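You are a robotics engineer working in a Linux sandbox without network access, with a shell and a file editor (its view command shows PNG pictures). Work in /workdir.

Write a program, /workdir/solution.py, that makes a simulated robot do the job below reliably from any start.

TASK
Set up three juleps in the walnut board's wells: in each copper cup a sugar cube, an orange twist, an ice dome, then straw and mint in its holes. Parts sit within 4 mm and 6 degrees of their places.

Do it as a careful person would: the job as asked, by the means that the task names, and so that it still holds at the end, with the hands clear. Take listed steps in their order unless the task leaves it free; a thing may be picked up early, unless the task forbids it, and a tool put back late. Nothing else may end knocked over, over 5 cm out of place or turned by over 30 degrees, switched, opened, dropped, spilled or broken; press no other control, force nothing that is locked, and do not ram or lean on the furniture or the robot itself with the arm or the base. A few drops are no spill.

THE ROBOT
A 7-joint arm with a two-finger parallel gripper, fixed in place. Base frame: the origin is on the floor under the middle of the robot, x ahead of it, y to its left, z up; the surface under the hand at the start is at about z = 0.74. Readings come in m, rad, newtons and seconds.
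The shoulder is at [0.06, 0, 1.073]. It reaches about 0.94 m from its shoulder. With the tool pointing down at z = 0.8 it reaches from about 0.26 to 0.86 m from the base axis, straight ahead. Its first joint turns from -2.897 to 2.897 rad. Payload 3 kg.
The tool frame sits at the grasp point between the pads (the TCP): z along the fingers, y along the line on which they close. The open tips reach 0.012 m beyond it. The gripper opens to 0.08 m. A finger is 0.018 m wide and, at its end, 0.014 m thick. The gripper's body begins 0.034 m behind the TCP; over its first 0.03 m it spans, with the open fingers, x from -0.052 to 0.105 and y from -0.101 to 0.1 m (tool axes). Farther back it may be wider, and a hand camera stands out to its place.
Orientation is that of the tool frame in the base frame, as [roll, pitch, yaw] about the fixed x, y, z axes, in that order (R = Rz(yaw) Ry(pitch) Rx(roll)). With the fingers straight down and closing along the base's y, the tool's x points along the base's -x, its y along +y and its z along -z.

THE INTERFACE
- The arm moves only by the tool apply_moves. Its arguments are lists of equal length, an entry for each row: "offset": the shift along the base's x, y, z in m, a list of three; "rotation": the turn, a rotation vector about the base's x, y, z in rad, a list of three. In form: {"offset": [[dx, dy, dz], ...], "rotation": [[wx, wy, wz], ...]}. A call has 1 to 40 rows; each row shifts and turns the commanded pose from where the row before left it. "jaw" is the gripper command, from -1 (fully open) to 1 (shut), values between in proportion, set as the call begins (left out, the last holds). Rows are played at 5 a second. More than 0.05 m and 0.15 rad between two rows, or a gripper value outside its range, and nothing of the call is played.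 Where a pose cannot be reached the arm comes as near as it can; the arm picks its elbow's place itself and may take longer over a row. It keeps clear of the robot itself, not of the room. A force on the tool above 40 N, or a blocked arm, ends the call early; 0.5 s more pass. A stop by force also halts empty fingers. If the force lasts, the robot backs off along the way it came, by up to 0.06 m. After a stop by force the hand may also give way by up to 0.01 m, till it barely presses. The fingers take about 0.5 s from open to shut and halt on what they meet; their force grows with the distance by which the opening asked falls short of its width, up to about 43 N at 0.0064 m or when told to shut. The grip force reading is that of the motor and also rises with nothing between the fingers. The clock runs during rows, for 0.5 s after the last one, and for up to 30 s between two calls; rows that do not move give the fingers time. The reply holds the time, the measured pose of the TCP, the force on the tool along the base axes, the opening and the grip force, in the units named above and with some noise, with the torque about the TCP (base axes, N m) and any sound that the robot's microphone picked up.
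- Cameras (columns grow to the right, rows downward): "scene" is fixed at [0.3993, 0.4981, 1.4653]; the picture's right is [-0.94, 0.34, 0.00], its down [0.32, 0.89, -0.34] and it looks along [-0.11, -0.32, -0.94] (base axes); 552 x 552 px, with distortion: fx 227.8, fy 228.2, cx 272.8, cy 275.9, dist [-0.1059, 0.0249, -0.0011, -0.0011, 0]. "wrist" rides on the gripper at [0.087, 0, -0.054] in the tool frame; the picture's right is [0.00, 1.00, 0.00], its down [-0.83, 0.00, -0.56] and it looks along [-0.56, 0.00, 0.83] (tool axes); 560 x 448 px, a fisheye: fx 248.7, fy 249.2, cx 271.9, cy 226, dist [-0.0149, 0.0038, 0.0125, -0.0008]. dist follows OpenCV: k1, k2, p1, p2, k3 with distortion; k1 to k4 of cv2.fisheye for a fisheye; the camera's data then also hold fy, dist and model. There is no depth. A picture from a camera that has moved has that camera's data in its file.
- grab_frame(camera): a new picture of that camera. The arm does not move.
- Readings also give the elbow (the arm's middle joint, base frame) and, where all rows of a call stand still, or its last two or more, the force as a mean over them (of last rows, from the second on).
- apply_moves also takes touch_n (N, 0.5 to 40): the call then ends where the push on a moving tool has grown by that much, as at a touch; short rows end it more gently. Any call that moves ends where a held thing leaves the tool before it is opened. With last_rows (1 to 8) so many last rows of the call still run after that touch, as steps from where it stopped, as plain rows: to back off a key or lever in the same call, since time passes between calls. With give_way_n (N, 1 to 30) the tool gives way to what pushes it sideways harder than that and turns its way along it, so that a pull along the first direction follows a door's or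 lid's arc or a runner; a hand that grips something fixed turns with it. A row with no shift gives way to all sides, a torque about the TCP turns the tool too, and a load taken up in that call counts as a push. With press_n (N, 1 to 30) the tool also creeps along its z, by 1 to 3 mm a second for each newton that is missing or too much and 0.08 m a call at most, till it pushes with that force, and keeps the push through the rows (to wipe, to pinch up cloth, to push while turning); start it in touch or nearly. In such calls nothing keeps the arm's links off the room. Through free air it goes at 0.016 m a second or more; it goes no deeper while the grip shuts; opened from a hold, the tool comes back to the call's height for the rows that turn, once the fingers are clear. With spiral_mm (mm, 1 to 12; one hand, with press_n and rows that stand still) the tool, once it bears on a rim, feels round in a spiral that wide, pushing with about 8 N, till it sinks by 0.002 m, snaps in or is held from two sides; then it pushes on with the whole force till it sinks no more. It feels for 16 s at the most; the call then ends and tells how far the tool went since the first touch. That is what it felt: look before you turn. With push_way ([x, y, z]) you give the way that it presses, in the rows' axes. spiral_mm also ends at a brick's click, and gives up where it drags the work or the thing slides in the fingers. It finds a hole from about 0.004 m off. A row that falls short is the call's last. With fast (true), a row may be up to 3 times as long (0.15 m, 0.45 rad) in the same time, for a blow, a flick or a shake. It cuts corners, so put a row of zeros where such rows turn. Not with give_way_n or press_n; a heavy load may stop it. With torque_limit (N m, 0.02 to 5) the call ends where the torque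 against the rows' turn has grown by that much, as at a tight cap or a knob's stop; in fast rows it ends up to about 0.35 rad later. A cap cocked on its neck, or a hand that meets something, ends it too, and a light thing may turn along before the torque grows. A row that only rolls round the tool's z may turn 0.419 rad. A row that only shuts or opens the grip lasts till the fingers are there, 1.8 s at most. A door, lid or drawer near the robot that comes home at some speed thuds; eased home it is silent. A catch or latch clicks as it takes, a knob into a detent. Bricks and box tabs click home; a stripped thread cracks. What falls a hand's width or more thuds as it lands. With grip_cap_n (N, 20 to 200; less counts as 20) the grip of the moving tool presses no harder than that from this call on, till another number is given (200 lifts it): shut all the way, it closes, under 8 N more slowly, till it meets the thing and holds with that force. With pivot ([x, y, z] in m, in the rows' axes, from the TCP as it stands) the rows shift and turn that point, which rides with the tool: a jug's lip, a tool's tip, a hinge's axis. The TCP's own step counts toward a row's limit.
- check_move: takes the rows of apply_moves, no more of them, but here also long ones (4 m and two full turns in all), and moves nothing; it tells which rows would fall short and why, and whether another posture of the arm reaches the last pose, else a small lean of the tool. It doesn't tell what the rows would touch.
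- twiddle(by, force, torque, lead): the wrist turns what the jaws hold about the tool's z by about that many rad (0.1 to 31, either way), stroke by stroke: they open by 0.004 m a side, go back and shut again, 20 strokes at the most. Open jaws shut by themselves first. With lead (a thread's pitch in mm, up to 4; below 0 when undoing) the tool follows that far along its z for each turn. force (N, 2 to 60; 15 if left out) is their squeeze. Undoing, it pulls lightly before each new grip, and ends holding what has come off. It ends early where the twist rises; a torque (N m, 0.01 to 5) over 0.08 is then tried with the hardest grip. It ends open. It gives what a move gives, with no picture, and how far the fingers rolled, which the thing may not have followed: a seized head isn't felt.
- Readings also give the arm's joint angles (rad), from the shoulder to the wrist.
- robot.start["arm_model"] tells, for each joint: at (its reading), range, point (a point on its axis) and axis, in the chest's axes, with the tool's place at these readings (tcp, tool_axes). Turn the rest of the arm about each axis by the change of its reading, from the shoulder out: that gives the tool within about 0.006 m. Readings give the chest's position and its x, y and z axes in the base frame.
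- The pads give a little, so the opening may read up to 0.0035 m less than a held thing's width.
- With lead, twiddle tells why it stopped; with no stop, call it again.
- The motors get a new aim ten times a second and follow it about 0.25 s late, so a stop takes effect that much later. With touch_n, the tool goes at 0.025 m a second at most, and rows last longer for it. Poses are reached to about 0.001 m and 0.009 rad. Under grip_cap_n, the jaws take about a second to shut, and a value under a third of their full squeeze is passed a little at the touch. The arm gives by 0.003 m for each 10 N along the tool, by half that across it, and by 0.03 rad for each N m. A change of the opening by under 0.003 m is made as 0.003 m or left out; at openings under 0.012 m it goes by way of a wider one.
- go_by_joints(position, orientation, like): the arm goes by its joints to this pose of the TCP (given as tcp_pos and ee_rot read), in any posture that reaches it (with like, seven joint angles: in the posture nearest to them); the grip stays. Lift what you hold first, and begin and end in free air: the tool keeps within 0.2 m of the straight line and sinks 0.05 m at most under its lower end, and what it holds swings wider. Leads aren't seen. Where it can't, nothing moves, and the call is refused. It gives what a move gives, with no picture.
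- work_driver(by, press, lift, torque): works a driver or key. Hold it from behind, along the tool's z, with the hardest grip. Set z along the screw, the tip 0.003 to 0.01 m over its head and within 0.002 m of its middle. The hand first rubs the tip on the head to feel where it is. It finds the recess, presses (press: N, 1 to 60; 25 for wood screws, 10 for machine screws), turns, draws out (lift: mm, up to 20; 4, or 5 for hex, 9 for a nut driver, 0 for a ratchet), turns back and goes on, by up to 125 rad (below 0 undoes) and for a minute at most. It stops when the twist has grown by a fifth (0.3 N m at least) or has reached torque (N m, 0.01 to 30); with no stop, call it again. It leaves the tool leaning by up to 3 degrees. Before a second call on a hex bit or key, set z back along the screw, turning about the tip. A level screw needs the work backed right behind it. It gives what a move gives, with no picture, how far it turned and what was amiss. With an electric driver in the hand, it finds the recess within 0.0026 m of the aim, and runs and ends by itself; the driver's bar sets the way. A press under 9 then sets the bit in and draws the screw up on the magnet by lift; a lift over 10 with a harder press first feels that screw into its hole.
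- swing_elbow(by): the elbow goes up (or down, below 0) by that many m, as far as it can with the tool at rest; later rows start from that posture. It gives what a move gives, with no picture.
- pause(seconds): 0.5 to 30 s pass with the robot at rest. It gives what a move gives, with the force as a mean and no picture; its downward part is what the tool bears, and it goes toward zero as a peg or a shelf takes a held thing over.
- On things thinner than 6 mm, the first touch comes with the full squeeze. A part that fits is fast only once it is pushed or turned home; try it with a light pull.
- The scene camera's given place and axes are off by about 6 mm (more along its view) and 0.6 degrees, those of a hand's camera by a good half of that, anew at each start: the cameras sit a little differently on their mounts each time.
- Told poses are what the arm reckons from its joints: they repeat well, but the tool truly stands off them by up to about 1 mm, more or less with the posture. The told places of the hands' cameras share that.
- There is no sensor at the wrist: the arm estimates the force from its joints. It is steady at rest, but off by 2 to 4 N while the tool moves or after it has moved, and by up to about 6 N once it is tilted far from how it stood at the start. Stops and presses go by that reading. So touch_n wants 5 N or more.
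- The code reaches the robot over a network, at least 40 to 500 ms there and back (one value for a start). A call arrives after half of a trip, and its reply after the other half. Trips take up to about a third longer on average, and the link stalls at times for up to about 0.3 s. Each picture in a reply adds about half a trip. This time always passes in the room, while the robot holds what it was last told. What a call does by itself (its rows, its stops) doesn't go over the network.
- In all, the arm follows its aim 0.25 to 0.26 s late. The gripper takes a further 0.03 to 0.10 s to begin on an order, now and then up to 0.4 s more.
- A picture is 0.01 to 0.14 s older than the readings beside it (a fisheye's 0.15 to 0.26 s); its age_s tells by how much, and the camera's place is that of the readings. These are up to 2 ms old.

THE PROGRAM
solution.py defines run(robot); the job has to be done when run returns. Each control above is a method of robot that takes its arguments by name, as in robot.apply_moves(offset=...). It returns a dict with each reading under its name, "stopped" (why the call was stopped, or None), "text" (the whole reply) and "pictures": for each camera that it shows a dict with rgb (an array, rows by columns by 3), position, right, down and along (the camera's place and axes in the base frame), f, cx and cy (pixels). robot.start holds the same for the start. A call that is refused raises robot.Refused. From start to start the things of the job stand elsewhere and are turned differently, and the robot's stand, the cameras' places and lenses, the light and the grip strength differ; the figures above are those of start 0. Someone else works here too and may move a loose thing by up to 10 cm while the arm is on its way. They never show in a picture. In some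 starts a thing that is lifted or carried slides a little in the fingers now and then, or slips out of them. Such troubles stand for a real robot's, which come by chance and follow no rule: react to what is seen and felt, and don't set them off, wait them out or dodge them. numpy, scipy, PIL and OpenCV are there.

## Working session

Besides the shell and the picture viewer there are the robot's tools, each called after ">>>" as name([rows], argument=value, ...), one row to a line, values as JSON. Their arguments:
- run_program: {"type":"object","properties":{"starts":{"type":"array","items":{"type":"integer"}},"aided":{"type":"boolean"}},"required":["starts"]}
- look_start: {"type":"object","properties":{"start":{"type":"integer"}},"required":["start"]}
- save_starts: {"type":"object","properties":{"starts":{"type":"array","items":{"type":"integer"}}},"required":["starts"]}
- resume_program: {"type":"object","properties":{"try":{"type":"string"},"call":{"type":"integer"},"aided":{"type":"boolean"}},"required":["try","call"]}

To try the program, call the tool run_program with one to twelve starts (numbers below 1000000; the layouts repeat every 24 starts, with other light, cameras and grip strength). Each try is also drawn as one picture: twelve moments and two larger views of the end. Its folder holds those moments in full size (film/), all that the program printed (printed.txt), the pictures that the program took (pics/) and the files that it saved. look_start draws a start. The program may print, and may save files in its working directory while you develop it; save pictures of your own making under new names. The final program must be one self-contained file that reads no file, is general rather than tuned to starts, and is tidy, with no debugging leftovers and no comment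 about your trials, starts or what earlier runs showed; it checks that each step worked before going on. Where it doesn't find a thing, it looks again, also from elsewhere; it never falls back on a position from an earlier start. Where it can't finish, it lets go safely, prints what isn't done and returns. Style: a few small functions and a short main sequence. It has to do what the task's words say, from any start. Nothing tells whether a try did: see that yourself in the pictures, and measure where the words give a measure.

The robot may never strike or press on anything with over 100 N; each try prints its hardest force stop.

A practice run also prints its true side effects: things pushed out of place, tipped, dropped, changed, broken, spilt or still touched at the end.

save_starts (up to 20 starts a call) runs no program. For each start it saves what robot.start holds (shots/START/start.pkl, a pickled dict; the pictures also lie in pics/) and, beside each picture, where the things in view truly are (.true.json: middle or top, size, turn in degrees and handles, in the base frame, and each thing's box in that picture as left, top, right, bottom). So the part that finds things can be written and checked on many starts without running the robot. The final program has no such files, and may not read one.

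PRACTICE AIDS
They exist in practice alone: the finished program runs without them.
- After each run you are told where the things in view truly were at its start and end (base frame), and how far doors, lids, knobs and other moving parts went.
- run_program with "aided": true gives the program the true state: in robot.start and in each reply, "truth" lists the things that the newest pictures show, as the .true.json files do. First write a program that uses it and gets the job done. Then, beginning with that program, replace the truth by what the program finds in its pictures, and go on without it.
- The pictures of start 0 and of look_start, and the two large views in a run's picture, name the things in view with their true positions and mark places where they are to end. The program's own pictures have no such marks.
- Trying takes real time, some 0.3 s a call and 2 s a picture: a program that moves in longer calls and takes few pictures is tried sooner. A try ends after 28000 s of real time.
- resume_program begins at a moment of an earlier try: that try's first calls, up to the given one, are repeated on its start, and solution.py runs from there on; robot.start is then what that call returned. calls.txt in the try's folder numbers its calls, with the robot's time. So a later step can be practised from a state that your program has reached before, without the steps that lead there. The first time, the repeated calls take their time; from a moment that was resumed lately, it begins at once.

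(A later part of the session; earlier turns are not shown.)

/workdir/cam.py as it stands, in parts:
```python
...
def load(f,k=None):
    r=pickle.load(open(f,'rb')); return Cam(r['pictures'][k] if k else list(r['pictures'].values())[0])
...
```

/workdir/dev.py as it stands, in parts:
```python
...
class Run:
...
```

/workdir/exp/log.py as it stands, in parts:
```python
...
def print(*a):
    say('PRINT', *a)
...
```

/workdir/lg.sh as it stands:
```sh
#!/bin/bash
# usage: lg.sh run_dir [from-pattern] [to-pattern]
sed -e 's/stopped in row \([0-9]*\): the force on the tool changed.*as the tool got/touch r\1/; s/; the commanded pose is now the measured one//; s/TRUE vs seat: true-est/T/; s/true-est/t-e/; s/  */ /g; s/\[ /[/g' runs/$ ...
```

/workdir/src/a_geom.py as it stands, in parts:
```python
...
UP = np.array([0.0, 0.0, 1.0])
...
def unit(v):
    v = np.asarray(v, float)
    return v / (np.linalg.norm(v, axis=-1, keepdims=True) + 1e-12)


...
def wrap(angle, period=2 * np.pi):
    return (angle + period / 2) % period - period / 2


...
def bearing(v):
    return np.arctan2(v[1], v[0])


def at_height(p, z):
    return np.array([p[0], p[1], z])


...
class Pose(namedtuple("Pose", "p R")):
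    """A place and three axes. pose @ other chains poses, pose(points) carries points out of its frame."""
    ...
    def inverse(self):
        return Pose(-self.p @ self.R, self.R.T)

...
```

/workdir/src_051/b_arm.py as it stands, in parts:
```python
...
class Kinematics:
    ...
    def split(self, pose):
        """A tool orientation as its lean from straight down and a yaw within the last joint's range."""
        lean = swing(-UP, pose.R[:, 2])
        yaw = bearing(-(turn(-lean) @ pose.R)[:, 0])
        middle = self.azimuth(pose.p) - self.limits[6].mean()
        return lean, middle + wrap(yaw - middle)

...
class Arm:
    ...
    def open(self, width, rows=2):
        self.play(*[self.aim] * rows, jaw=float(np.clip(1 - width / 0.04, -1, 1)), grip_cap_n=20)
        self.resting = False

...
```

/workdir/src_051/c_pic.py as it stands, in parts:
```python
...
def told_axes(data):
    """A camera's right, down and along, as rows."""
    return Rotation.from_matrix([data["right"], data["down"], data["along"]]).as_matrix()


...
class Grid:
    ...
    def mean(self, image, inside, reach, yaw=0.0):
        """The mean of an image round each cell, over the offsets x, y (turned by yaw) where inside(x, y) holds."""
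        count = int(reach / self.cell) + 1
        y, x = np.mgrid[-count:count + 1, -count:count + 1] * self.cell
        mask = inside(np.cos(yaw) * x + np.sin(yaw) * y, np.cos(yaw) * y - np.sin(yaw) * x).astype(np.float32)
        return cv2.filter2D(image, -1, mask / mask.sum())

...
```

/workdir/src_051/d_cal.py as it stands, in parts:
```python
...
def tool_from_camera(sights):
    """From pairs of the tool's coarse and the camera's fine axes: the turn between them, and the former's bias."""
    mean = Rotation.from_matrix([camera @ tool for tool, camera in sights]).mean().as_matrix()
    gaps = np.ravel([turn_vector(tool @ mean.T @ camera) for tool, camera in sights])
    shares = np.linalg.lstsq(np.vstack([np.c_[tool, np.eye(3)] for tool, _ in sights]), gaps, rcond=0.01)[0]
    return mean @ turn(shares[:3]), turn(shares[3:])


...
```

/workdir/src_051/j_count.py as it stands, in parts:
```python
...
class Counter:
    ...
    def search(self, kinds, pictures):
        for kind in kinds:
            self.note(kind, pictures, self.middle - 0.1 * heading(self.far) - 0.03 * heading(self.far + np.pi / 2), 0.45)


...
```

>>> run_program(starts=[3,18,20,72,101,111], aided=true)

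```text
start 3: the program ran to its end; ended at 2882 s after 1941 calls; force stops 0; side effects: none; picture: runs/052_start3/film.png
truly, at the start (base frame, m): walnut serving board middle [0.522, 0.43, 0.751], turned -46.0 degrees; copper julep cup middle [0.37, 0.58, 0.787], turned 157.0 degrees; white sugar cube middle [0.646, 0.272, 0.751], turned -49.0 degrees; orange twist middle [0.677, 0.237, 0.751], turned -55.0 degrees; crushed ice dome middle [0.53, 0.579, 0.784], turned -43.0 degrees; black paper straw middle [0.812, 0.428, 0.808], turned -51.0 degrees; mint stalk middle [0.684, 0.58, 0.749], turned -104.0 degrees; copper julep cup middle [0.382, 0.378, 0.787], turned -136.0 degrees; white sugar cube middle [0.682, 0.303, 0.751], turned -42.0 degrees; orange twist middle [0.712, 0.268, 0.751], turned -49.0 degrees; crushed ice dome middle [0.594, 0.519, 0.784], turned -43.0 degrees; black paper straw middle [0.844, 0.389, 0.808], turned -51.0 degrees; mint stalk middle [0.487, 0.282, 0.749], turned 0.0 degrees; copper julep cup middle [0.474, 0.717, 0.787], turned -16.0 degrees; white sugar cube middle [0.717, 0.334, 0.751], turned -35.0 degrees; orange twist middle [0.748, 0.299, 0.751], turned -43.0 degrees
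truly, at the end (base frame, m): walnut serving board middle [0.522, 0.43, 0.751], turned -46.0 degrees; copper julep cup middle [0.37, 0.58, 0.787], turned 157.0 degrees; white sugar cube middle [0.646, 0.272, 0.751], turned -49.0 degrees; orange twist middle [0.677, 0.237, 0.751], turned -55.0 degrees; crushed ice dome middle [0.53, 0.579, 0.784], turned -43.0 degrees; black paper straw middle [0.532, 0.423, 0.881], turned -114.0 degrees; mint stalk middle [0.684, 0.58, 0.749], turned -104.0 degrees; copper julep cup middle [0.522, 0.43, 0.799], turned 180.0 degrees; white sugar cube middle [0.682, 0.303, 0.751], turned -42.0 degrees; orange twist middle [0.712, 0.268, 0.751], turned -49.0 degrees; crushed ice dome middle [0.594, 0.519, 0.784], turned -43.0 degrees; black paper straw middle [0.844, 0.389, 0.808], turned -51.0 degrees; mint stalk middle [0.511, 0.438, 0.881], turned 82.0 degrees; copper julep cup middle [0.474, 0.717, 0.787], turned -16.0 degrees; white sugar cube middle [0.717, 0.334, 0.751], turned -35.0 degrees; orange twist middle [0.748, 0.299, 0.751], turned -43.0 degrees

start 18: the program ran to its end; ended at 2667 s after 1751 calls; force stops 0; side effects: none; picture: runs/052_start18/film.png
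truly, at the start (base frame, m): walnut serving board middle [0.55, 0.13, 0.751], turned -93.0 degrees; copper julep cup middle [0.421, 0.214, 0.787], turned 40.0 degrees; white sugar cube middle [0.553, -0.07, 0.751], turned -82.0 degrees; orange twist middle [0.56, -0.115, 0.751], turned -88.0 degrees; crushed ice dome middle [0.68, 0.223, 0.784], turned -90.0 degrees; black paper straw middle [0.77, -0.064, 0.808], turned -84.0 degrees; mint stalk middle [0.412, 0.033, 0.749], turned 12.0 degrees; copper julep cup middle [0.628, 0.338, 0.787], turned 4.0 degrees; white sugar cube middle [0.6, -0.063, 0.751], turned -75.0 degrees; orange twist middle [0.607, -0.108, 0.751], turned -82.0 degrees; crushed ice dome middle [0.68, 0.135, 0.784], turned -90.0 degrees; black paper straw middle [0.775, -0.114, 0.808], turned -84.0 degrees; mint stalk middle [0.627, -0.16, 0.749], turned -83.0 degrees; copper julep cup middle [0.742, 0.36, 0.787], turned 143.0 degrees; white sugar cube middle [0.646, -0.056, 0.751], turned -68.0 degrees; orange twist middle [0.653, -0.102, 0.751], turned -76.0 degrees
truly, at the end (base frame, m): walnut serving board middle [0.549, 0.13, 0.751], turned -93.0 degrees; copper julep cup middle [0.421, 0.214, 0.787], turned 40.0 degrees; white sugar cube middle [0.553, -0.07, 0.751], turned -82.0 degrees; orange twist middle [0.56, -0.115, 0.751], turned -88.0 degrees; crushed ice dome middle [0.68, 0.223, 0.784], turned -90.0 degrees; black paper straw middle [0.548, 0.119, 0.881], turned 123.0 degrees; mint stalk middle [0.549, 0.146, 0.881], turned -58.0 degrees; copper julep cup middle [0.628, 0.338, 0.787], turned 4.0 degrees; white sugar cube middle [0.6, -0.063, 0.751], turned -75.0 degrees; orange twist middle [0.607, -0.108, 0.751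], turned -82.0 degrees; crushed ice dome middle [0.68, 0.135, 0.784], turned -90.0 degrees; black paper straw middle [0.775, -0.114, 0.808], turned -84.0 degrees; mint stalk middle [0.627, -0.16, 0.749], turned -83.0 degrees; copper julep cup middle [0.55, 0.129, 0.799], turned 50.0 degrees; white sugar cube middle [0.646, -0.056, 0.751], turned -68.0 degrees; orange twist middle [0.653, -0.102, 0.751], turned -76.0 degrees

start 20: the program ran to its end; ended at 2324 s after 1366 calls; force stops 0; side effects: none; picture: runs/052_start20/film.png
truly, at the start (base frame, m): walnut serving board middle [0.255, 0.532, 0.751], turned 161.0 degrees; copper julep cup middle [0.044, 0.486, 0.787], turned 68.0 degrees; white sugar cube middle [0.453, 0.473, 0.751], turned 3.0 degrees; orange twist middle [0.499, 0.475, 0.751], turned -3.0 degrees; crushed ice dome middle [0.177, 0.68, 0.784], turned 0.0 degrees; black paper straw middle [0.449, 0.748, 0.808], turned 4.0 degrees; mint stalk middle [0.584, 0.439, 0.749], turned 10.0 degrees; copper julep cup middle [0.054, 0.649, 0.787], turned 4.0 degrees; white sugar cube middle [0.451, 0.52, 0.751], turned 10.0 degrees; orange twist middle [0.496, 0.522, 0.751], turned 3.0 degrees; crushed ice dome middle [0.265, 0.68, 0.784], turned 0.0 degrees; black paper straw middle [0.499, 0.751, 0.808], turned 4.0 degrees; mint stalk middle [0.188, 0.774, 0.749], turned 81.0 degrees; copper julep cup middle [0.003, 0.738, 0.787], turned -26.0 degrees; white sugar cube middle [0.448, 0.567, 0.751], turned 17.0 degrees; orange twist middle [0.494, 0.569, 0.751], turned 9.0 degrees
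truly, at the end (base frame, m): walnut serving board middle [0.255, 0.532, 0.751], turned 161.0 degrees; copper julep cup middle [0.254, 0.531, 0.799], turned 47.0 degrees; white sugar cube middle [0.453, 0.473, 0.751], turned 3.0 degrees; orange twist middle [0.499, 0.475, 0.751], turned -3.0 degrees; crushed ice dome middle [0.254, 0.532, 0.837], turned -20.0 degrees; black paper straw middle [0.265, 0.527, 0.881], turned -77.0 degrees; mint stalk middle [0.242, 0.533, 0.881], turned 125.0 degrees; copper julep cup middle [0.054, 0.649, 0.787], turned 4.0 degrees; white sugar cube middle [0.451, 0.52, 0.751], turned 10.0 degrees; orange twist middle [0.496, 0.522, 0.751], turned 3.0 degrees; crushed ice dome middle [0.265, 0.68, 0.784], turned 0.0 degrees; black paper straw middle [0.499, 0.751, 0.808], turned 4.0 degrees; mint stalk middle [0.188, 0.774, 0.749], turned 81.0 degrees; copper julep cup middle [0.003, 0.738, 0.787], turned -26.0 degrees; white sugar cube middle [0.448, 0.567, 0.751], turned 17.0 degrees; orange twist middle [0.494, 0.569, 0.751], turned 9.0 degrees

start 72: the program ran to its end; ended at 2068 s after 1151 calls; force stops 0; side effects: none; picture: runs/052_start72/film.png
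truly, at the start (base frame, m): walnut serving board middle [0.359, 0.505, 0.751], turned -45.0 degrees; copper julep cup middle [0.257, 0.393, 0.787], turned 1.0 degrees; white sugar cube middle [0.515, 0.318, 0.751], turned -47.0 degrees; orange twist middle [0.546, 0.284, 0.751], turned -53.0 degrees; crushed ice dome middle [0.389, 0.632, 0.784], turned -44.0 degrees; black paper straw middle [0.626, 0.495, 0.808], turned -40.0 degrees; mint stalk middle [0.386, 0.177, 0.749], turned 53.0 degrees; copper julep cup middle [0.07, 0.505, 0.787], turned -133.0 degrees; white sugar cube middle [0.549, 0.35, 0.751], turned -40.0 degrees; orange twist middle [0.581, 0.316, 0.751], turned -47.0 degrees; crushed ice dome middle [0.452, 0.571, 0.784], turned -44.0 degrees; black paper straw middle [0.664, 0.463, 0.808], turned -40.0 degrees; mint stalk middle [0.751, 0.5, 0.749], turned -64.0 degrees; copper julep cup middle [0.338, 0.747, 0.787], turned -44.0 degrees; white sugar cube middle [0.584, 0.382, 0.751], turned -33.0 degrees; orange twist middle [0.615, 0.348, 0.751], turned -41.0 degrees
truly, at the end (base frame, m): walnut serving board middle [0.36, 0.505, 0.751], turned -45.0 degrees; copper julep cup middle [0.257, 0.393, 0.787], turned 1.0 degrees; white sugar cube middle [0.515, 0.318, 0.751], turned -47.0 degrees; orange twist middle [0.546, 0.284, 0.751], turned -53.0 degrees; crushed ice dome middle [0.389, 0.632, 0.784], turned -44.0 degrees; black paper straw middle [0.368, 0.497, 0.882], turned -81.0 degrees; mint stalk middle [0.353, 0.514, 0.881], turned -2.0 degrees; copper julep cup middle [0.359, 0.506, 0.799], turned -180.0 degrees; white sugar cube middle [0.549, 0.35, 0.751], turned -40.0 degrees; orange twist middle [0.581, 0.316, 0.751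], turned -47.0 degrees; crushed ice dome middle [0.452, 0.571, 0.784], turned -44.0 degrees; black paper straw middle [0.664, 0.463, 0.808], turned -40.0 degrees; mint stalk middle [0.751, 0.5, 0.749], turned -64.0 degrees; copper julep cup middle [0.338, 0.747, 0.787], turned -44.0 degrees; white sugar cube middle [0.584, 0.382, 0.751], turned -33.0 degrees; orange twist middle [0.615, 0.348, 0.751], turned -41.0 degrees

start 101: the program ran to its end; ended at 1961 s after 1262 calls; force stops 0; side effects: none; picture: runs/052_start101/film.png
truly, at the start (base frame, m): walnut serving board middle [0.562, 0.126, 0.751], turned -89.0 degrees; copper julep cup middle [0.521, 0.361, 0.787], turned -82.0 degrees; white sugar cube middle [0.55, -0.085, 0.751], turned -87.0 degrees; orange twist middle [0.552, -0.131, 0.751], turned -93.0 degrees; crushed ice dome middle [0.68, 0.223, 0.784], turned -90.0 degrees; black paper straw middle [0.757, -0.059, 0.808], turned -85.0 degrees; mint stalk middle [0.389, 0.132, 0.749], turned -152.0 degrees; copper julep cup middle [0.606, 0.34, 0.787], turned -85.0 degrees; white sugar cube middle [0.597, -0.082, 0.751], turned -80.0 degrees; orange twist middle [0.599, -0.128, 0.751], turned -87.0 degrees; crushed ice dome middle [0.68, 0.135, 0.784], turned -90.0 degrees; black paper straw middle [0.762, -0.109, 0.808], turned -85.0 degrees; mint stalk middle [0.754, 0.01, 0.754], turned 42.0 degrees; copper julep cup middle [0.745, 0.345, 0.787], turned -84.0 degrees; white sugar cube middle [0.643, -0.08, 0.751], turned -73.0 degrees; orange twist middle [0.646, -0.126, 0.751], turned -81.0 degrees
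truly, at the end (base frame, m): walnut serving board middle [0.562, 0.126, 0.751], turned -89.0 degrees; copper julep cup middle [0.562, 0.128, 0.799], turned 162.0 degrees; white sugar cube middle [0.55, -0.085, 0.751], turned -87.0 degrees; orange twist middle [0.552, -0.131, 0.751], turned -93.0 degrees; crushed ice dome middle [0.68, 0.223, 0.784], turned -90.0 degrees; black paper straw middle [0.757, -0.059, 0.808], turned -85.0 degrees; mint stalk middle [0.562, 0.137, 0.881], turned -50.0 degrees; copper julep cup middle [0.606, 0.34, 0.787], turned -85.0 degrees; white sugar cube middle [0.597, -0.082, 0.751], turned -80.0 degrees; orange twist middle [0.599, -0.128, 0.751], turned -87.0 degrees; crushed ice dome middle [0.563, 0.127, 0.837], turned -90.0 degrees; black paper straw middle [0.562, 0.115, 0.882], turned 139.0 degrees; mint stalk middle [0.754, 0.01, 0.754], turned 42.0 degrees; copper julep cup middle [0.745, 0.345, 0.787], turned -84.0 degrees; white sugar cube middle [0.643, -0.08, 0.751], turned -73.0 degrees; orange twist middle [0.646, -0.126, 0.751], turned -81.0 degrees

start 111: the program ran to its end; ended at 3665 s after 2208 calls; force stops 0; side effects: none; picture: runs/052_start111/film.png
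truly, at the start (base frame, m): walnut serving board middle [0.562, 0.17, 0.751], turned -89.0 degrees; copper julep cup middle [0.733, 0.383, 0.787], turned -68.0 degrees; white sugar cube middle [0.555, -0.009, 0.751], turned -92.0 degrees; orange twist middle [0.553, -0.055, 0.751], turned -98.0 degrees; crushed ice dome middle [0.676, 0.275, 0.784], turned -88.0 degrees; black paper straw middle [0.767, 0.007, 0.808], turned -94.0 degrees; mint stalk middle [0.449, -0.068, 0.749], turned 178.0 degrees; copper julep cup middle [0.614, 0.375, 0.787], turned 14.0 degrees; white sugar cube middle [0.602, -0.01, 0.751], turned -85.0 degrees; orange twist middle [0.6, -0.056, 0.751], turned -92.0 degrees; crushed ice dome middle [0.68, 0.187, 0.784], turned -88.0 degrees; black paper straw middle [0.764, -0.043, 0.808], turned -94.0 degrees; mint stalk middle [0.42, 0.144, 0.749], turned 3.0 degrees; copper julep cup middle [0.428, 0.324, 0.787], turned -38.0 degrees; white sugar cube middle [0.649, -0.012, 0.751], turned -78.0 degrees; orange twist middle [0.647, -0.058, 0.751], turned -86.0 degrees
truly, at the end (base frame, m): walnut serving board middle [0.562, 0.171, 0.751], turned -89.0 degrees; copper julep cup middle [0.562, 0.17, 0.799], turned -156.0 degrees; white sugar cube middle [0.555, -0.009, 0.751], turned -92.0 degrees; orange twist middle [0.553, -0.055, 0.751], turned -98.0 degrees; crushed ice dome middle [0.676, 0.275, 0.784], turned -88.0 degrees; black paper straw middle [0.767, 0.007, 0.808], turned -94.0 degrees; mint stalk middle [0.562, 0.186, 0.881], turned -52.0 degrees; copper julep cup middle [0.615, 0.375, 0.787], turned 14.0 degrees; white sugar cube middle [0.602, -0.01, 0.751], turned -85.0 degrees; orange twist middle [0.6, -0.056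, 0.751], turned -92.0 degrees; crushed ice dome middle [0.562, 0.17, 0.837], turned -89.0 degrees; black paper straw middle [0.764, -0.043, 0.808], turned -94.0 degrees; mint stalk middle [0.301, 0.128, 0.749], turned -28.0 degrees; copper julep cup middle [0.543, 0.411, 0.767], turned -143.0 degrees; white sugar cube middle [0.649, -0.012, 0.751], turned -78.0 degrees; orange twist middle [0.647, -0.058, 0.751], turned -86.0 degrees
```

```bash
cd /workdir; for s in 3 18 20 72 101 111; do echo "== $s"; ./lg.sh 052_start$s | grep -E "TRY|CAUGHT|BOARD|PRINT|inspect copper|Traceback|STOP set_cup" | sed -e 's/| seen.*//; s/inspect copper cup 1/I/; s/(array(//; s/STOP set_cup\/edge_in touch.*/touch/; s/ yaw -*[0-9]* tilt/ t/' | awk '{$1="";printf "%s;",$0} /BOARD/{print ""}' | cut -c1-330; echo; done
```

```text
== 3
 I T [-1. 1.4 -0.5] t 0; BOARD [-0. , 0.4]), -46.0);
 TRY 0 0.0015; I T [-0. 1.4 -0.5] t 0; BOARD [-0. , 0.4]), -46.0);
 TRY 0.4 0; I T [1. -0.6 -0.5] t 0; BOARD [-0. , 0.4]), -46.0);
 TRY 0 -0.0015; I T [-1. 0.4 -0.5] t 0; BOARD [-0. , 0.4]), -46.0);
 TRY 0.6 0; I T [-1. 0.4 -0.5] t 0; BOARD [-0. , 0.4]), -46.0);
 TRY 0.4 0.001; I T [-0. -0.6 -0.5] t 0; BOARD [-0. , 0.4]), -46.0);
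 TRY -0.2 0; I T [-0. -0.6 -0.5] t 0; BOARD [-0. , 0.4]), -46.0);
 TRY 0.8 0; I T [-0. -0.6 -0.5] t 0; BOARD [-0. , 0.4]), -46.0);
 TRY 0 0; I T [-0. 0.4 -0.5] t 0; BOARD [-0. , 0.4]), -46.0);

== 18
 I T [0.4 0.9 -0.5] t 0; BOARD [0.4, -0.1]), -93.0);
 TRY 0 0.0015; I T [-0.6 -1.1 -0.5] t 0; BOARD [0.4, -0.1]), -93.0);
 TRY 0.4 0; I T [0.4 -1.1 -0.5] t 0; BOARD [0.4, -0.1]), -93.0);
 TRY 0 -0.0015; I T [0.4 -1.1 -0.5] t 0; BOARD [-0.6, -0.1]), -93.0);
 TRY 0.6 0; I T [0.4 -1.1 -0.5] t 0; BOARD [-0.6, -0.1]), -93.0);
 TRY 0.4 0.001; I T [0.4 -1.1 -0.5] t 0; BOARD [-0.6, -0.1]), -93.0);
 TRY -0.2 0; I T [-0.6 -0.1 -0.5] t 0; BOARD [-0.6, -0.1]), -93.0);
 TRY 0.8 0; I T [0.4 -1.1 -0.5] t 0; BOARD [-0.6, -0.1]), -93.0);
 TRY 0 0; I T [0.4 -1.1 -0.5] t 0; BOARD [-0.6, -0.1]), -93.0);
 CAUGHT;

== 20
 I T [-1.7 0.3 -0.5] t 0; BOARD [-0.7, 0.3]), 161.0);
 TRY 0 0.0015; I T [0.3 0.3 -0.5] t 0; BOARD [-0.7, 0.3]), 161.0);
 TRY 0.4 0; I T [-1.7 0.3 -0.5] t 0; BOARD [-0.7, 0.3]), 161.0);
 TRY 0 -0.0015; I T [0.3 0.3 -0.5] t 0; BOARD [-0.7, 0.3]), 161.0);
 TRY 0.6 0; I T [-0.7 -0.7 -0.5] t 0; BOARD [-0.7, 0.3]), 161.0);
 TRY 0.4 0.001; I T [-0.7 -0.7 -0.5] t 0; BOARD [-0.7, 0.3]), 161.0);
 TRY -0.2 0; I T [-0.7 0.3 -0.5] t 0; BOARD [-0.7, 0.3]), 161.0);
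 TRY 0.8 0; I T [0.3 -0.7 -0.5] t 0; BOARD [-0.7, 0.3]), 161.0);
 TRY 0 0; I T [-1.7 -0.7 -0.5] t 0; BOARD [-0.7, 0.3]), 161.0);

== 72
 I T [-0.8 1.2 -0.5] t 0; BOARD [-0.8, 0.2]), -45.0);
 TRY 0 0.0015; I T [0.2 0.2 -0.5] t 0; BOARD [0.2, 0.2]), -45.0);
 TRY 0.4 0; I T [-0.8 1.2 -0.5] t 0; BOARD [0.2, 0.2]), -45.0);
 TRY 0 -0.0015; I T [0.2 0.2 -0.5] t 0; BOARD [0.2, 0.2]), -45.0);
 TRY 0.6 0; I T [0.2 0.2 -0.5] t 0; BOARD [0.2, 0.2]), -45.0);
 TRY 0.4 0.001; I T [0.2 0.2 -0.5] t 0; BOARD [0.2, 0.2]), -45.0);
 TRY -0.2 0; I T [1.2 1.2 -0.5] t 0; BOARD [0.2, 0.2]), -45.0);
 TRY 0.8 0; touch; CAUGHT; I T [0.2 0.2 -0.5] t 0; BOARD [0.2, 0.2]), -45.0);
 TRY 0 0; I T [-0.8 1.2 -0.5] t 0; BOARD [0.2, 0.2]), -45.0);

== 101
 I T [0.8 0.7 -0.5] t 0; BOARD [-0.2, -0.3]), -89.0);
 TRY 0 0.0015; I T [1.8 0.7 -0.5] t 0; BOARD [0.8, -0.3]), -89.0);
 TRY 0.4 0; I T [-0.2 0.7 -0.5] t 0; BOARD [0.8, -0.3]), -89.0);
 TRY 0 -0.0015; touch; I T [-0.2 -1.3 -0.5] t 0; BOARD [0.8, -0.3]), -89.0);
 TRY 0.6 0; I T [-0.2 -0.3 -0.5] t 0; BOARD [0.8, -0.3]), -89.0);
 TRY 0.4 0.001; I T [0.8 -1.3 -0.5] t 0; BOARD [0.8, -0.3]), -89.0);
 TRY -0.2 0; touch; I T [-1.2 -0.3 -0.5] t 0; BOARD [0.8, -0.3]), -89.0);
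 TRY 0.8 0; I T [-0.2 0.7 -0.5] t 0; BOARD [0.8, -0.3]), -89.0);
 TRY 0 0; I T [-0.2 1.7 -0.5] t 0; BOARD [-0.2, -0.3]), -89.0);

== 111
 I T [0.2 0.4 -0.5] t 0; BOARD [0.2, -0.6]), -89.0);
 TRY 0 0.0015; I T [0.2 1.4 -0.5] t 0; BOARD [0.2, 0.4]), -89.0);
 TRY 0.4 0; I T [-0.8 0.4 -0.5] t 0; BOARD [0.2, 0.4]), -89.0);
 TRY 0 -0.0015; I T [-0.8 0.4 -0.5] t 0; BOARD [0.2, 0.4]), -89.0);
 TRY 0.6 0; I T [0.2 -0.6 -0.5] t 0; BOARD [0.2, 0.4]), -89.0);
 TRY 0.4 0.001; STOP set_cup/measure_load stopped in row 4: the held thing left the tool [1.8, -0.4, 1.2] [0.5063, 0.1556, 0.8891]; PRINT a copper cup slipped from the fingers; I T [53.2 204.4 -12.5] t 0; PRINT a copper cup didn't arrive in its place; I T [-0.8 0.4 -0.5] t 0; BOARD [0.2, 0.4]), -89.0);
 TRY -0.2 0; I T [0.2 -0.6 -0.5] t 0; BOARD [0.2, 0.4]), -89.0);
 TRY 0.8 0; I T [0.2 -0.6 -0.5] t 0; BOARD [0.2, 0.4]), -89.0);
 TRY 0 0; I T [0.2 -0.6 -0.5] t 0; BOARD [0.2, 0.4]), -89.0);
```

```bash
cd /workdir && for s in 3 18 20 72 101 111; do echo "== $s"; ./lg.sh 052_start$s | grep -E "SPOIL|inspect mint|Traceback|PRINT|FIT stalk" | python3 -c "
import sys,re
for l in sys.stdin:
    if 'SPOIL' in l: print()
    elif 'inspect' in l:
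        m=re.search(r'T \[(.*?)\] yaw \S+ tilt (\d+)',l); n=re.search(r'mid \[(.*?)\].*tilt (\S+) q',l)
        v=[float(x) for x in m.group(1).split()] if m else [0,0]
        print('(%.1f/%s | %s %s)'%((v[0]**2+v[1]**2)**.5,m and m.group(2),n and ','.join(n.group(1).split()[:2]),n and n.group(2)),end=' ')
    elif 'PRINT' in l and ('mint' in l): print(l.strip()[:50],end=' ')
"; echo; done
```

```text
== 3
(5.7/7 | 3.5,3.7 7.6) (3.4/6 | -2.8,1.8 5.5) (4.7/6 | -4.,-0.1 5.5) (2.4/4 | -1.2,-2.9 4.2) (3.3/6 | -2.6,-0.2 5.6) (4.1/6 | -3.4,0.7 5.5) 
(5.4/8 | -3.3,3.8 8.0) (2.8/5 | -0.2,-2.9 5.6) (4.1/6 | -3.5,0. 5.5) (2.8/5 | 0.1,-2.8 5.4) (3.6/6 | -2.9,0.4 5.5) (4.1/6 | -3.7,0.1 5.6) (2.4/3 | -0.5,-2.4 3.4) 
(3.7/7 | 3.5,-2.1 7.7) (3.4/6 | -2.,-3. 5.6) (3.6/6 | -2.7,0.8 5.7) (4.1/6 | -3.2,0.2 5.7) (2.8/3 | -0.1,-2.8 3.3) 
(5.4/8 | -2.5,3.5 7.8) (4.1/6 | -3.2,0.3 5.5) (2.4/6 | -1.2,-2.7 5.4) (4.1/6 | -3.2,0.5 5.6) (4.3/8 | -3.3,-2.7 8.1) (2.8/4 | 0.1,-3. 3.7) 
(5.4/8 | -2.9,3.5 7.8) (4.1/4 | -3.3,0.2 4.1) 
(4.5/7 | -3.4,-2.6 6.8) (4.1/6 | -3.1,0.3 5.6) (4.7/6 | -4.4,0.4 5.7) (4.3/6 | -2.3,-4. 5.5) (3.6/5 | 0.6,2.5 5.7) (4.1/6 | -3.3,-1.1 5.5) (5.3/6 | -2.6,-4.3 6.1) (3.6/8 | -3.,1.5 7.7) (2.5/6 | -0.8,1.6 5.7) 
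(4.7/8 | 3.9,2.9 7.8) (4.4/8 | -2.7,2.3 7.8) (4.1/4 | -3.3,-1.6 4.3) (4.6/6 | -1.2,-4.6 5.5) (3.0/5 | 0.8,1.9 5.6) (4.4/8 | -3.2,2.2 7.9) (2.7/6 | -2.2,0.3 5.9) (3.6/6 | -3.1,0.6 5.6) 
(3.7/8 | 3.1,-2.1 7.7) (2.1/5 | 0.,-2.6 5.4) (3.3/6 | -2.8,-0.3 5.5) (5.0/6 | -3.8,1. 5.7) (2.4/4 | -0.9,-2.6 3.7) 
== 18
(5.6/7 | 5.1,-3.1 7.3) (1.4/3 | -1.1,-0.6 3.4) 
(4.9/7 | 4.2,2.1 7.6) (4.0/6 | -1.1,3.1 6.0) (2.4/5 | -1.8,-0.5 5.6) (2.7/6 | -2.2,-1.4 5.8) (2.7/4 | -2.3,-1.2 4.0) 
(4.4/8 | -0.9,-4.1 8.2) (2.7/4 | -1.8,-1.4 3.6) 
(3.0/8 | -2.1,1.5 7.6) (3.0/8 | -2.2,1.7 7.6) (3.1/8 | -1.6,2.5 7.8) (2.7/6 | -1.6,-1.1 5.7) (2.7/3 | -1.6,-1.3 3.8) 
(5.4/8 | -2.4,-3.5 8.3) (3.4/6 | -2.8,-0.3 5.7) (5.1/8 | -3.3,3. 7.7) (3.8/5 | 0.1,3.3 5.8) (3.4/6 | -3.,-0.3 5.6) (2.9/5 | 0.3,3.1 5.7) (2.5/6 | -2.2,0.6 5.7) (3.4/6 | -2.5,-0.6 5.5) 
(4.5/8 | -2.2,3.2 7.7) (3.5/6 | -3.1,0. 5.8) (5.1/8 | -3.,3.8 7.7) (3.5/6 | -3.3,0.2 5.7) (4.6/6 | 2.2,3.4 6.3) (2.4/6 | -1.9,-0.4 5.7) (3.6/6 | -3.3,-1.4 5.9) (4.6/6 | 2.3,3.6 5.6) (3.5/6 | -2.7,0.3 5.8) 
(4.8/8 | -1.8,-4.1 8.1) (3.6/6 | -2.5,-1.2 5.9) (3.2/5 | 1.7,2.1 5.9) (3.3/6 | -1.9,-2.1 6.6) (2.7/6 | -1.9,-1.1 5.6) (2.4/3 | -1.8,-0.6 3.7) 
(4.0/7 | 3.3,2.1 7.7) (2.9/4 | 0.3,2.3 4.3) (2.7/6 | -2.,-1.3 6.0) (2.7/6 | -2.4,-1. 5.8) (2.9/5 | 0.3,2. 6.0) (2.7/6 | -2.2,-1.3 5.9) (3.6/6 | -3.3,-1.2 5.8) 
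== 20
(3.8/7 | 1.9,3.3 7.6) (4.0/3 | -1.4,-3.2 3.5) 
(4.6/8 | -2.6,3.1 7.8) (4.1/6 | -4.1,-0. 5.8) (3.2/5 | 3.,-0.1 4.8) 
(4.6/8 | -2.9,3.3 7.9) (4.1/5 | -3.4,0.2 5.8) (3.1/3 | -2.9,0.5 3.4) 
(4.7/7 | 2.7,4. 7.6) (4.0/7 | 2.7,-3.3 7.3) (4.1/4 | -3.6,0.2 4.5) (3.4/5 | -0.2,-3. 5.7) (4.1/6 | -3.7,0.4 5.7) (2.9/3 | -0.3,-2.2 3.7) 
(4.6/8 | -2.4,3.4 7.9) (4.1/6 | -3.5,0.4 5.8) (4.1/4 | -3.5,0.1 4.1) (4.2/5 | -0.8,-3.8 5.5) (3.9/6 | -3.7,-0.9 5.9) (3.4/3 | -1.3,-2.7 3.2) 
(4.3/8 | 3.3,2.7 7.7) (4.6/8 | -3.4,3.7 8.0) (3.4/3 | -0.6,-2.4 3.6) 
(3.8/7 | 1.6,-3.4 7.4) (3.3/7 | 2.5,2.7 7.7) (6.0/8 | -4.1,4.1 8.1) (3.4/5 | -1.3,-2.5 5.6) (2.9/2 | 0.5,-2.5 2.4) 
(5.2/8 | -4.,-2.8 8.0) (3.4/3 | -0.8,-2.8 3.5) 
== 72
(5.6/6 | -4.7,-2.2 6.2) (0.9/3 | 1.,1.2 3.2) 
(6.5/8 | -4.9,-2.4 7.9) (0.9/3 | 1.1,0.8 3.3) 
(5.6/8 | -5.1,-2.3 8.1) (1.9/4 | 2.,1.4 4.0) 
(5.6/8 | -4.2,-2.5 7.9) (3.2/5 | -0.7,-3. 5.2) (1.1/5 | 1.7,0.3 5.2) 
(5.6/8 | -5.,-2.4 7.7) (2.0/5 | 2.4,0.9 5.0) 
(4.5/7 | 1.6,3.5 7.5) (3.0/4 | 3.3,1.1 3.6) 
(2.9/7 | 1.7,-2.2 7.7) (5.3/6 | -3.8,-3.1 6.0) (2.0/5 | 2.6,0.9 4.9) 
(5.3/8 | -2.9,2.9 7.8) (5.3/6 | -4.4,-0.6 5.6) (2.7/5 | -0.2,-2.8 5.8) (1.9/5 | 1.5,1. 5.1) 
== 101
(4.3/2 | -3.1,3.4 2.1) (4.2/7 | 2.2,-3.3 7.4) (1.8/3 | 1.9,0.2 3.1) 
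(3.2/7 | 0.4,-2.9 7.3) (0.8/5 | 1.1,0.4 5.4) (2.0/5 | 1.8,0.7 5.3) (2.0/4 | 1.9,0.7 4.2) 
(5.1/8 | -4.,3.6 7.9) (3.3/3 | -1.2,-3.5 3.2) (5.7/8 | -4.4,4.3 7.8) (3.3/3 | -1.,-2.4 2.9) 
(4.0/7 | 2.6,3.2 7.5) (3.9/5 | -0.7,3.8 5.6) (3.3/5 | -1.,-2.4 5.5) (2.2/3 | 0.1,-2.4 3.4) 
(4.3/8 | -3.2,3.2 8.0) (4.2/6 | -4.1,0. 5.9) (4.5/6 | -3.6,-3.2 6.3) (3.1/3 | -0.8,-3.1 3.4) 
(3.7/8 | -3.5,2.8 7.9) (5.2/6 | -4.7,-0.1 5.9) (2.1/4 | 1.8,-0.7 4.0) 
(5.9/8 | -4.2,-3.5 7.6) (6.8/8 | -5.9,3.6 7.9) (2.0/5 | 1.2,0.7 5.2) 
(5.2/8 | -4.7,-2.7 7.8) (1.8/3 | 1.6,0.3 3.4) 
== 111
(6.2/7 | 4.7,-3.6 7.6) (2.0/6 | -2.,-0.8 5.8) (2.9/3 | -2.4,-0.3 3.6) 
(5.4/8 | -3.1,-4.2 8.3) (2.5/5 | 0.3,2.7 5.9) (2.0/6 | -2.2,0.1 5.7) (2.9/6 | -3.,-0.9 5.8) (3.5/5 | 0.2,3.1 5.8) (2.9/6 | -2.7,0.4 5.8) (3.5/5 | -0.1,3. 5.7) (2.9/6 | -2.3,0.1 5.7) 
(4.0/8 | -1.9,3.5 7.9) (2.0/6 | -1.7,-0.3 5.5) (2.9/6 | -3.,-0.6 5.8) (3.5/5 | 0.1,3.4 5.9) (2.0/6 | -1.9,0. 5.7) (2.9/6 | -2.6,-0.3 5.6) (4.2/6 | -3.8,-1.4 5.6) (5.2/8 | -3.6,3.8 8.0) (2.7/3 | -1.3,-2. 3.3) 
(3.1/8 | -1.9,2.3 7.8) (4.2/6 | -3.5,-1.3 5.8) (2.7/5 | 0.3,2.5 6.0) (2.0/6 | -2.3,-0.6 6.0) (3.3/6 | -2.5,-1.5 5.8) (4.5/8 | -2.8,3.2 8.0) (3.9/6 | -3.4,0.3 5.9) (4.5/8 | -2.9,3.5 8.0) (3.9/4 | -3.3,-0.4 3.7) 
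(3.8/8 | -3.,2.3 8.1) (3.5/5 | -0.2,3. 5.7) (2.9/6 | -2.9,0.3 6.0) (4.2/4 | -3.7,-1.4 4.2) (3.3/8 | 1.7,2.2 8.0) (2.7/3 | -1.3,1.8 3.7) (2.9/6 | -2.7,-0.2 5.9) (3.8/8 | -3.,2.8 8.1) (3.9/6 | -3.5,-0.9 5.9) 
(4.8/8 | 3.7,2.2 7.8) (4.0/6 | -1.6,3.3 6.3) (2.0/6 | -2.1,-0.2 6.1) (2.9/6 | -2.7,-1. 5.8) (3.5/6 | -0.,2.7 5.7) (2.9/6 | -2.7,-0.6 5.9) (3.9/6 | -3.8,-0.1 6.0) (4.6/8 | -3.9,2.9 8.0) (3.6/5 | -0.8,3. 5.6) (2.9/6 | -2.8,-0.7 5.8) 
(5.4/8 | -2.8,-4.2 8.6) (4.2/6 | -3.4,-1.1 5.9) (2.5/3 | -0.4,1.9 3.3) 
(5.4/8 | -2.8,-4.5 8.2) (3.8/8 | -2.5,2.2 7.9) (2.9/6 | -3.1,-0.8 5.9) (3.5/5 | 0.2,2.7 5.7) (2.9/6 | -3.,-1. 5.9) (3.7/6 | 1.2,2.9 6.0) (2.9/6 | -2.8,0. 5.8) 
```

```bash
cd /workdir && cat > t120.py <<'EOF'
from dev import *
import sys,re
rows=[]
for d in sorted(glob.glob('/workdir/runs/%s_start*'%sys.argv[1])):
    r=Run(os.path.basename(d)); lines=[l for l in open(d+'/log.txt') if 'inspect mint' in l]
    cam=tool_from_camera(r.L['sights'])[0]
    for i,f in enumerate(r.F):
        if f['tag']!='stand_up' or f['load']!='mint stalk': continue
        p,R=r.L['seats'][f['step']]
        tool=Pose(f['p'],told_axes(f['cam']).T@cam)
        h=Pose(p,R).inverse()@tool@Pose(*f['held'])
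        ts=[t for t in f['truth'] if 'mint' in t['name'] and np.linalg.norm(np.array(t['centre'])-p-0.062*UP)<0.012]
        nxt=next((l for l in lines if int(l.split()[0])>f['call']),'')
        m=re.search(r'tilt (\d+) \| seen foot \[(.*?)\] mid \[(.*?)\].*tilt (\S+)',nxt)
        if not m or not ts: continue
        ft=np.array(m.group(2).split(),float); mid=np.array(m.group(3).split(),float)
        lean=np.degrees(h.R[:2,2]); w=unit(lean); k=np.argmax(abs(w)); wall=np.eye(2)[k]*np.sign(w[k]); side=np.array([-wall[1],wall[0]])
        after=np.degrees((mid-ft)[:2]/62)
        tc=(Pose(p,R).inverse()(np.array(ts[0]['centre']))-h(0.062*UP))*1e3
        c=r.L['calls'][f['call']-2]
        rows.append((int(d.split('start')[-1]),k*2+(wall[k]>0),h.p[:2]@wall*1e3,h.p[2]*1e3,lean@wall,lean@side,ts[0]['tilt'],tc[2],c['contact_force'][2],after@wall,after@side,int(m.group(1))))
rows=np.array(rows); np.set_printoptions(precision=1,threshold=100000)
print('start wall foot z lean side Ttilt Tz fz | after side T')
for k,n in enumerate(('-x','+x','-y','+y')):
    m=rows[rows[:,1]==k]
    if len(m): print(n,len(m),'full %.2f'%(m[:,9]>5).mean(),'corner %.2f'%(abs(m[:,10])>2.4).mean(),'side sd %.1f'%m[abs(m[:,10])<2.4,10].std(), m.mean(0)[2:])
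full=rows[:,9]>5
for j,n in ((2,'foot'),(3,'z'),(4,'lean'),(6,'Ttilt'),(7,'Tz'),(8,'fz')):
    o=np.argsort(rows[:,j],kind='stable'); print(n,[('%.1f'%rows[c,j].mean(),'%.2f'%full[c].mean()) for c in np.array_split(o,6)])
print(rows[abs(rows[:,10])>2.4])
EOF
python3 t120.py 052
```

```text
start wall foot z lean side Ttilt Tz fz | after side T
-x 85 full 0.85 corner 0.02 side sd 0.5 [-0.1 -0.   3.1  0.   3.3  0.8  1.2  5.5  0.1  5.6]
+x 17 full 0.35 corner 0.06 side sd 0.3 [-1.  -0.   3.2 -0.1  3.2  0.8  1.1  4.4  0.4  4.4]
-y 35 full 0.51 corner 0.14 side sd 0.6 [-0.6 -0.1  3.2 -0.   3.1  0.8  1.4  4.5 -0.   4.5]
+y 42 full 0.88 corner 0.45 side sd 0.8 [-0.8 -0.1  3.1 -0.1  3.   0.8  1.   5.5  1.9  6.3]
foot [('-1.6', '0.70'), ('-0.8', '0.80'), ('-0.5', '0.83'), ('-0.3', '0.70'), ('-0.0', '0.67'), ('0.6', '0.76')]
z [('-0.4', '0.77'), ('-0.2', '0.67'), ('-0.1', '0.77'), ('-0.0', '0.67'), ('0.1', '0.73'), ('0.3', '0.86')]
lean [('2.8', '0.90'), ('3.0', '0.90'), ('3.1', '0.77'), ('3.2', '0.70'), ('3.3', '0.73'), ('3.5', '0.45')]
Ttilt [('2.9', '0.57'), ('3.0', '0.87'), ('3.0', '0.90'), ('3.0', '0.77'), ('3.2', '0.73'), ('4.0', '0.62')]
Tz [('0.2', '0.60'), ('0.6', '0.87'), ('0.8', '0.87'), ('0.9', '0.67'), ('1.1', '0.77'), ('1.3', '0.69')]
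fz [('-1.3', '0.57'), ('0.3', '0.87'), ('0.9', '0.80'), ('1.4', '0.80'), ('2.2', '0.77'), ('3.5', '0.66')]
[[101.    2.   -0.7   0.1   3.1   0.1   3.   -0.    4.3   4.9   5.5   7. ]
 [101.    3.   -0.9  -0.1   3.1  -0.1   3.    0.2   1.7   5.    6.    8. ]
 [101.    2.   -0.9  -0.2   3.   -0.3   3.    0.3   1.    5.5  -3.1   6. ]
 [101.    3.   -0.8  -0.1   3.3  -0.2   3.    0.2   2.9   5.2   6.    8. ]
 [111.    3.   -0.6  -0.    3.1   0.3   3.    0.9   0.6   5.4   5.8   8. ]
 [111.    3.   -0.6  -0.4   2.9   0.2   3.    1.2   0.7   5.7   5.6   8. ]
 [111.    3.   -0.8  -0.2   3.1   0.4   3.    1.1   0.8   5.5   5.8   8. ]
 [111.    3.   -0.1  -0.3   3.1  -0.1   3.    1.1   2.8   5.5  -5.7   8. ]
 [111.    3.   -0.2   0.2   3.1   0.2   3.    0.6   0.9   5.5   6.1   8. ]
 [111.    3.   -0.8  -0.4   3.   -0.3   3.    1.2   2.1   5.6   3.    6. ]
 [111.    3.   -0.5  -0.1   3.1   0.2   3.    0.9   0.5   5.4   5.9   8. ]
 [111.    3.   -1.   -0.2   2.9   0.3   3.    1.    1.3   5.3   5.9   8. ]
 [ 18.    3.   -1.2  -0.2   3.5   0.1   3.    0.6   1.3   5.6   5.1   8. ]
 [ 18.    3.   -1.2  -0.    3.1   0.1   3.    0.4  -0.3   5.8   5.3   8. ]
 [ 18.    3.   -1.   -0.5   2.7  -0.1   2.    0.8   0.7   5.6   5.2   8. ]
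 [ 18.    3.   -0.7   0.2   3.1   0.    3.    0.2   0.1   5.7   5.2   8. ]
 [ 18.    3.   -0.5  -0.1   3.3  -0.2   3.    0.5   0.1   5.6  -2.9   6. ]
 [ 18.    0.   -0.2  -0.4   2.9  -0.2   3.    0.8  -0.5   6.    2.8   6. ]
 [ 20.    2.   -1.5  -0.3   3.   -0.4   3.    1.2  -4.    5.5   4.9   7. ]
 [ 20.    3.   -1.3  -0.3   2.9   0.3   3.    1.2  -3.7   6.    5.3   8. ]
 [ 20.    1.   -1.6  -0.    3.2  -0.2   4.    0.9  -0.2   5.5   5.3   7. ]
 [ 20.    3.   -0.6  -0.    3.1   0.1   3.    0.9  -1.5   5.8   5.5   8. ]
 [  3.    2.   -0.7  -0.2   3.   -0.2   3.    1.    3.5   6.   -5.4   8. ]
 [  3.    3.   -4.4  -0.2   3.3  -0.3   3.    1.    5.5   5.    5.8   8. ]
 [  3.    0.    0.   -0.5   3.1  -0.3   3.    1.3   2.5   5.8  -5.2   8. ]
 [  3.    3.   -2.5   0.3   3.1   0.    3.    0.5   1.7   5.1   6.1   8. ]
 [ 72.    2.   -0.8  -0.1   3.1   0.2   2.    1.4   3.6   5.5  -2.5   6. ]]
```

```bash
cd /workdir && cat > t121.py <<'EOF'
from dev import *
import sys,re
for d in sorted(glob.glob('/workdir/runs/%s_start*'%sys.argv[1])):
    r=Run(os.path.basename(d)); print('==',os.path.basename(d))
    p,R=r.L['seats'][('copper cup',1)]; prev=None; out=[]
    for f in r.F:
        if not f['step'] or f['step'][0] not in('ice dome','straw','mint stalk'): continue
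        k=''
        for n,z in (('cup',0.799),('dome',0.837)):
            ts=[t for t in f['truth'] if n in t['name'] and np.linalg.norm(np.array(t['centre'])-at_height(p,z))<0.006]
            if not ts: k=None; break
            off=(np.array(ts[0]['centre'])-p)@R*1e3
            k+='%s%.1f,%.1f'%(n[0],off[0],off[1])+('/%.0f'%np.degrees(wrap(np.radians(ts[0]['yaw'])-bearing(R[:,0]),np.pi)) if n=='dome' else ' ')
        if k and k!=prev: out.append('%d[%s]%s'%(f['call'],f['tag'][-9:],k)); prev=k
    print('; '.join(out)[:900]); print('seat',(r.L['seats'][('mint stalk',1)][0]-p)@R*1e3)
rows=[]
for d in sorted(glob.glob('/workdir/runs/04[3-9]_start*')+glob.glob('/workdir/runs/05[01]_start*')):
    if not os.path.exists(d+'/log.pkl'): continue
    L=pickle.load(open(d+'/log.pkl','rb'))
    for e in L['events']:
        if e[0]=='inspect' and e[2]=='ice dome' and e[5]:
            p,R=e[4]; o=(np.array(e[5]['centre'])-p)@R*1e3
            if np.hypot(*o[:2])<6: rows.append((int(d.split('/')[-1][:3]),*o[:2]))
rows=np.array(rows)
for k in np.unique(rows[:,0]): m=rows[rows[:,0]==k]; print(k,len(m),m.mean(0)[1:],m.std(0)[1:])
EOF
python3 t121.py 052
```

```text
== 052_start101
474[inspect]c-1.7,-0.2 d-0.7,0.8/0; 519[n/feel_in]c-1.7,-0.2 d-0.7,-0.2/-1; 524[inspect]c-1.7,-0.2 d-0.7,0.8/-1; 587[stand_up]c-1.7,-0.2 d-0.7,-0.2/0; 642[inspect]c-1.7,-0.2 d-2.7,-0.2/0; 663[stand_up]c-1.7,-0.2 d-1.7,-0.2/0; 693[stand_up]c-1.7,-0.2 d-0.7,-0.2/0; 717[stand_up]c-1.7,-0.2 d-0.7,0.8/0; 737[take/grip]c-1.7,-0.2 d0.3,0.8/0; 744[inspect]c-1.7,-0.2 d-0.7,0.8/0; 769[stand_up]c-1.7,-0.2 d-0.7,-0.2/1; 790[take/grip]c-1.7,-0.2 d-0.7,-1.2/1; 802[stand_up]c-1.7,-0.2 d-1.7,0.8/0; 853[take/grip]c-1.7,-0.2 d-0.7,-0.2/0; 860[inspect]c-1.7,-0.2 d0.3,-0.2/0; 875[take/grip]c-1.7,-0.2 d0.3,0.8/0; 881[stand_up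]c-1.7,-0.2 d-0.7,0.8/0; 966[inspect]c-1.7,-0.2 d0.3,-0.2/0; 989[stand_up]c-1.7,-0.2 d-0.7,-0.2/0; 1070[take/grip]c-1.7,-0.2 d-0.7,-1.2/0; 1077[inspect]c-1.7,-0.2 d-0.7,-0.2/0; 1098[stand_up]c-1.7,-0.2 d-1.7,-0.2/0; 1127[stand_up]c-1.7,-0.2 d-0.7,-0.2/0; 1176[stand_up]c-1.7,-0.2 d-2.7,-0
seat [-12.96   0.23  67.04]
== 052_start111
482[inspect]c0.6,0.2 d1.6,-0.8/1; 535[n/feel_in]c0.6,0.2 d2.6,-0.9/1; 612[stand_up]c0.6,0.2 d0.6,-0.8/1; 632[take/grip]c0.6,0.2 d0.6,0.2/1; 666[take/grip]c0.6,0.2 d0.6,-0.8/1; 674[inspect]c0.6,0.2 d-0.4,-0.8/1; 693[stand_up]c0.6,0.2 d-0.4,0.2/1; 725[stand_up]c0.6,0.2 d0.6,0.2/1; 779[stand_up]c0.6,0.2 d-0.4,0.2/1; 814[inspect]c0.6,0.2 d0.6,0.2/1; 894[inspect]c0.6,0.2 d1.6,0.2/1; 909[take/grip]c0.6,0.2 d1.6,0.2/-0; 943[stand_up]c0.6,0.2 d0.6,0.2/-0; 994[take/grip]c0.6,0.2 d0.6,1.2/-0; 999[stand_up]c0.6,0.2 d1.6,1.2/-0; 1020[take/grip]c0.6,0.2 d0.6,1.2/-0; 1056[stand_up]c0.6,0.2 d-0.4,1.2/-0; 1090[stand_up]c0.6,0.2 d-0.4,0.2/-0; 1120[stand_up]c0.6,0.2 d0.6,0.2/-0; 1126[inspect]c0.6,0.2 d0.6,1.2/-0; 1148[inspect]c0.6,0.2 d1.6,-0.8/-0; 1172[stand_up]c0.6,0.2 d-0.4,-0.8/-0; 1200[stand_up]c0.6,0.2 d-0.4,-0.8/-1; 1231[stand_up]c0.6,0.2 d0.6,-0.8/-0; 1293[stand_up]c0.6,0.2 d0.6,0.2/-0; 1324[stand
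seat [-10.82  -0.82  66.24]
== 052_start18
465[k_closely]c1.1,0.5 d1.2,-1.5/-0; 515[sure_load]c1.1,0.5 d2.1,0.5/-0; 522[n/feel_in]c1.1,0.5 d2.1,-0.5/-0; 603[stand_up]c1.1,0.5 d1.1,-0.5/-0; 663[stand_up]c1.1,0.5 d1.1,0.5/-0; 727[inspect]c1.1,0.5 d0.1,-0.6/-0; 753[inspect]c1.1,0.5 d0.1,0.4/-0; 774[inspect]c1.1,0.5 d2.2,-1.5/-0; 799[inspect]c1.1,0.5 d1.1,0.5/-0; 824[inspect]c1.1,0.5 d1.2,-1.5/1; 835[take/grip]c1.1,0.5 d0.2,-1.6/-0; 839[stand_up]c1.1,0.5 d1.2,-1.5/-0; 861[take/grip]c1.1,0.5 d1.1,-0.5/-1; 962[inspect]c1.1,0.5 d0.1,-0.6/-1; 1008[stand_up]c1.1,0.5 d-0.9,0.4/-1; 1028[take/grip]c1.1,0.5 d-0.9,-0.6/-1; 1039[stand_up]c1.1,0.5 d-0.9,0.4/-1; 1061[take/grip]c1.1,0.5 d0.1,0.4/-1; 1097[stand_up]c1.1,0.5 d-0.9,0.4/-1; 1117[take/grip]c1.1,0.5 d-0.9,-0.6/-1; 1125[stand_up]c1.1,0.5 d1.1,-0.5/-0; 1149[stand_up]c1.1,0.5 d0.1,0.4/-0; 1184[inspect]c1.1,0.5 d1.1,0.5/-0; 1199[stand_up]c1.1,0.5 d0.1,0.4/-0; 1258[stand_up]c1.1,0.5 d-0.9,0.4
seat [-10.49  -1.14  66.68]
== 052_start20
465[inspect]c-1.4,-1.2 d0.2,0.4/-1; 522[n/feel_in]c-1.4,-1.2 d-0.8,0.1/-1; 605[stand_up]c-1.4,-1.2 d-0.4,-0.9/0; 633[inspect]c-1.4,-1.2 d0.5,-0.5/0; 649[take/grip]c-1.4,-1.2 d0.2,0.4/-1; 654[stand_up]c-1.4,-1.2 d-0.8,0.1/-1; 681[stand_up]c-1.4,-1.2 d-0.4,-0.9/0; 708[inspect]c-1.4,-1.2 d0.2,0.4/-1; 724[take/grip]c-1.4,-1.2 d0.2,0.4/-2; 729[stand_up]c-1.4,-1.2 d-0.8,0.1/-2; 792[inspect]c-1.4,-1.2 d-0.8,0.1/-3; 810[take/grip]c-0.4,-0.9 d0.2,0.4/-3; 821[stand_up]c-1.4,-1.2 d-0.4,-0.9/-3; 922[take/grip]c-1.4,-1.2 d-0.8,0.1/-3; 946[take/grip]c-1.4,-1.2 d-0.4,-0.9/-3; 953[inspect]c-1.4,-1.2 d0.5,-0.5/-3; 976[stand_up]c-1.4,-1.2 d-0.4,-0.9/-3; 1032[stand_up]c-1.4,-1.2 d-1.0,-2.1/-3; 1055[take/grip]c-1.4,-1.2 d-1.0,-2.1/-2; 1062[stand_up]c-1.4,-1.2 d-0.4,-0.9/-2; 1086[take/grip]c-1.4,-1.2 d-1.4,-1.2/-2; 1119[inspect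]c-1.4,-1.2 d0.5,-0.5/-3; 1136[take/grip]c-1.4,-1.2 d-0.4,-0.9/-2; 1142[stand_up]c
seat [-12.25   0.19  66.21]
== 052_start3

seat [-11.9    0.56  66.24]
== 052_start72

seat [-14.63   0.67  65.81]
43.0 25 [ 0.12 -0.33] [0.75 0.81]
47.0 14 [-0.16 -0.11] [0.72 0.59]
51.0 17 [0.4  0.15] [0.76 0.67]
```

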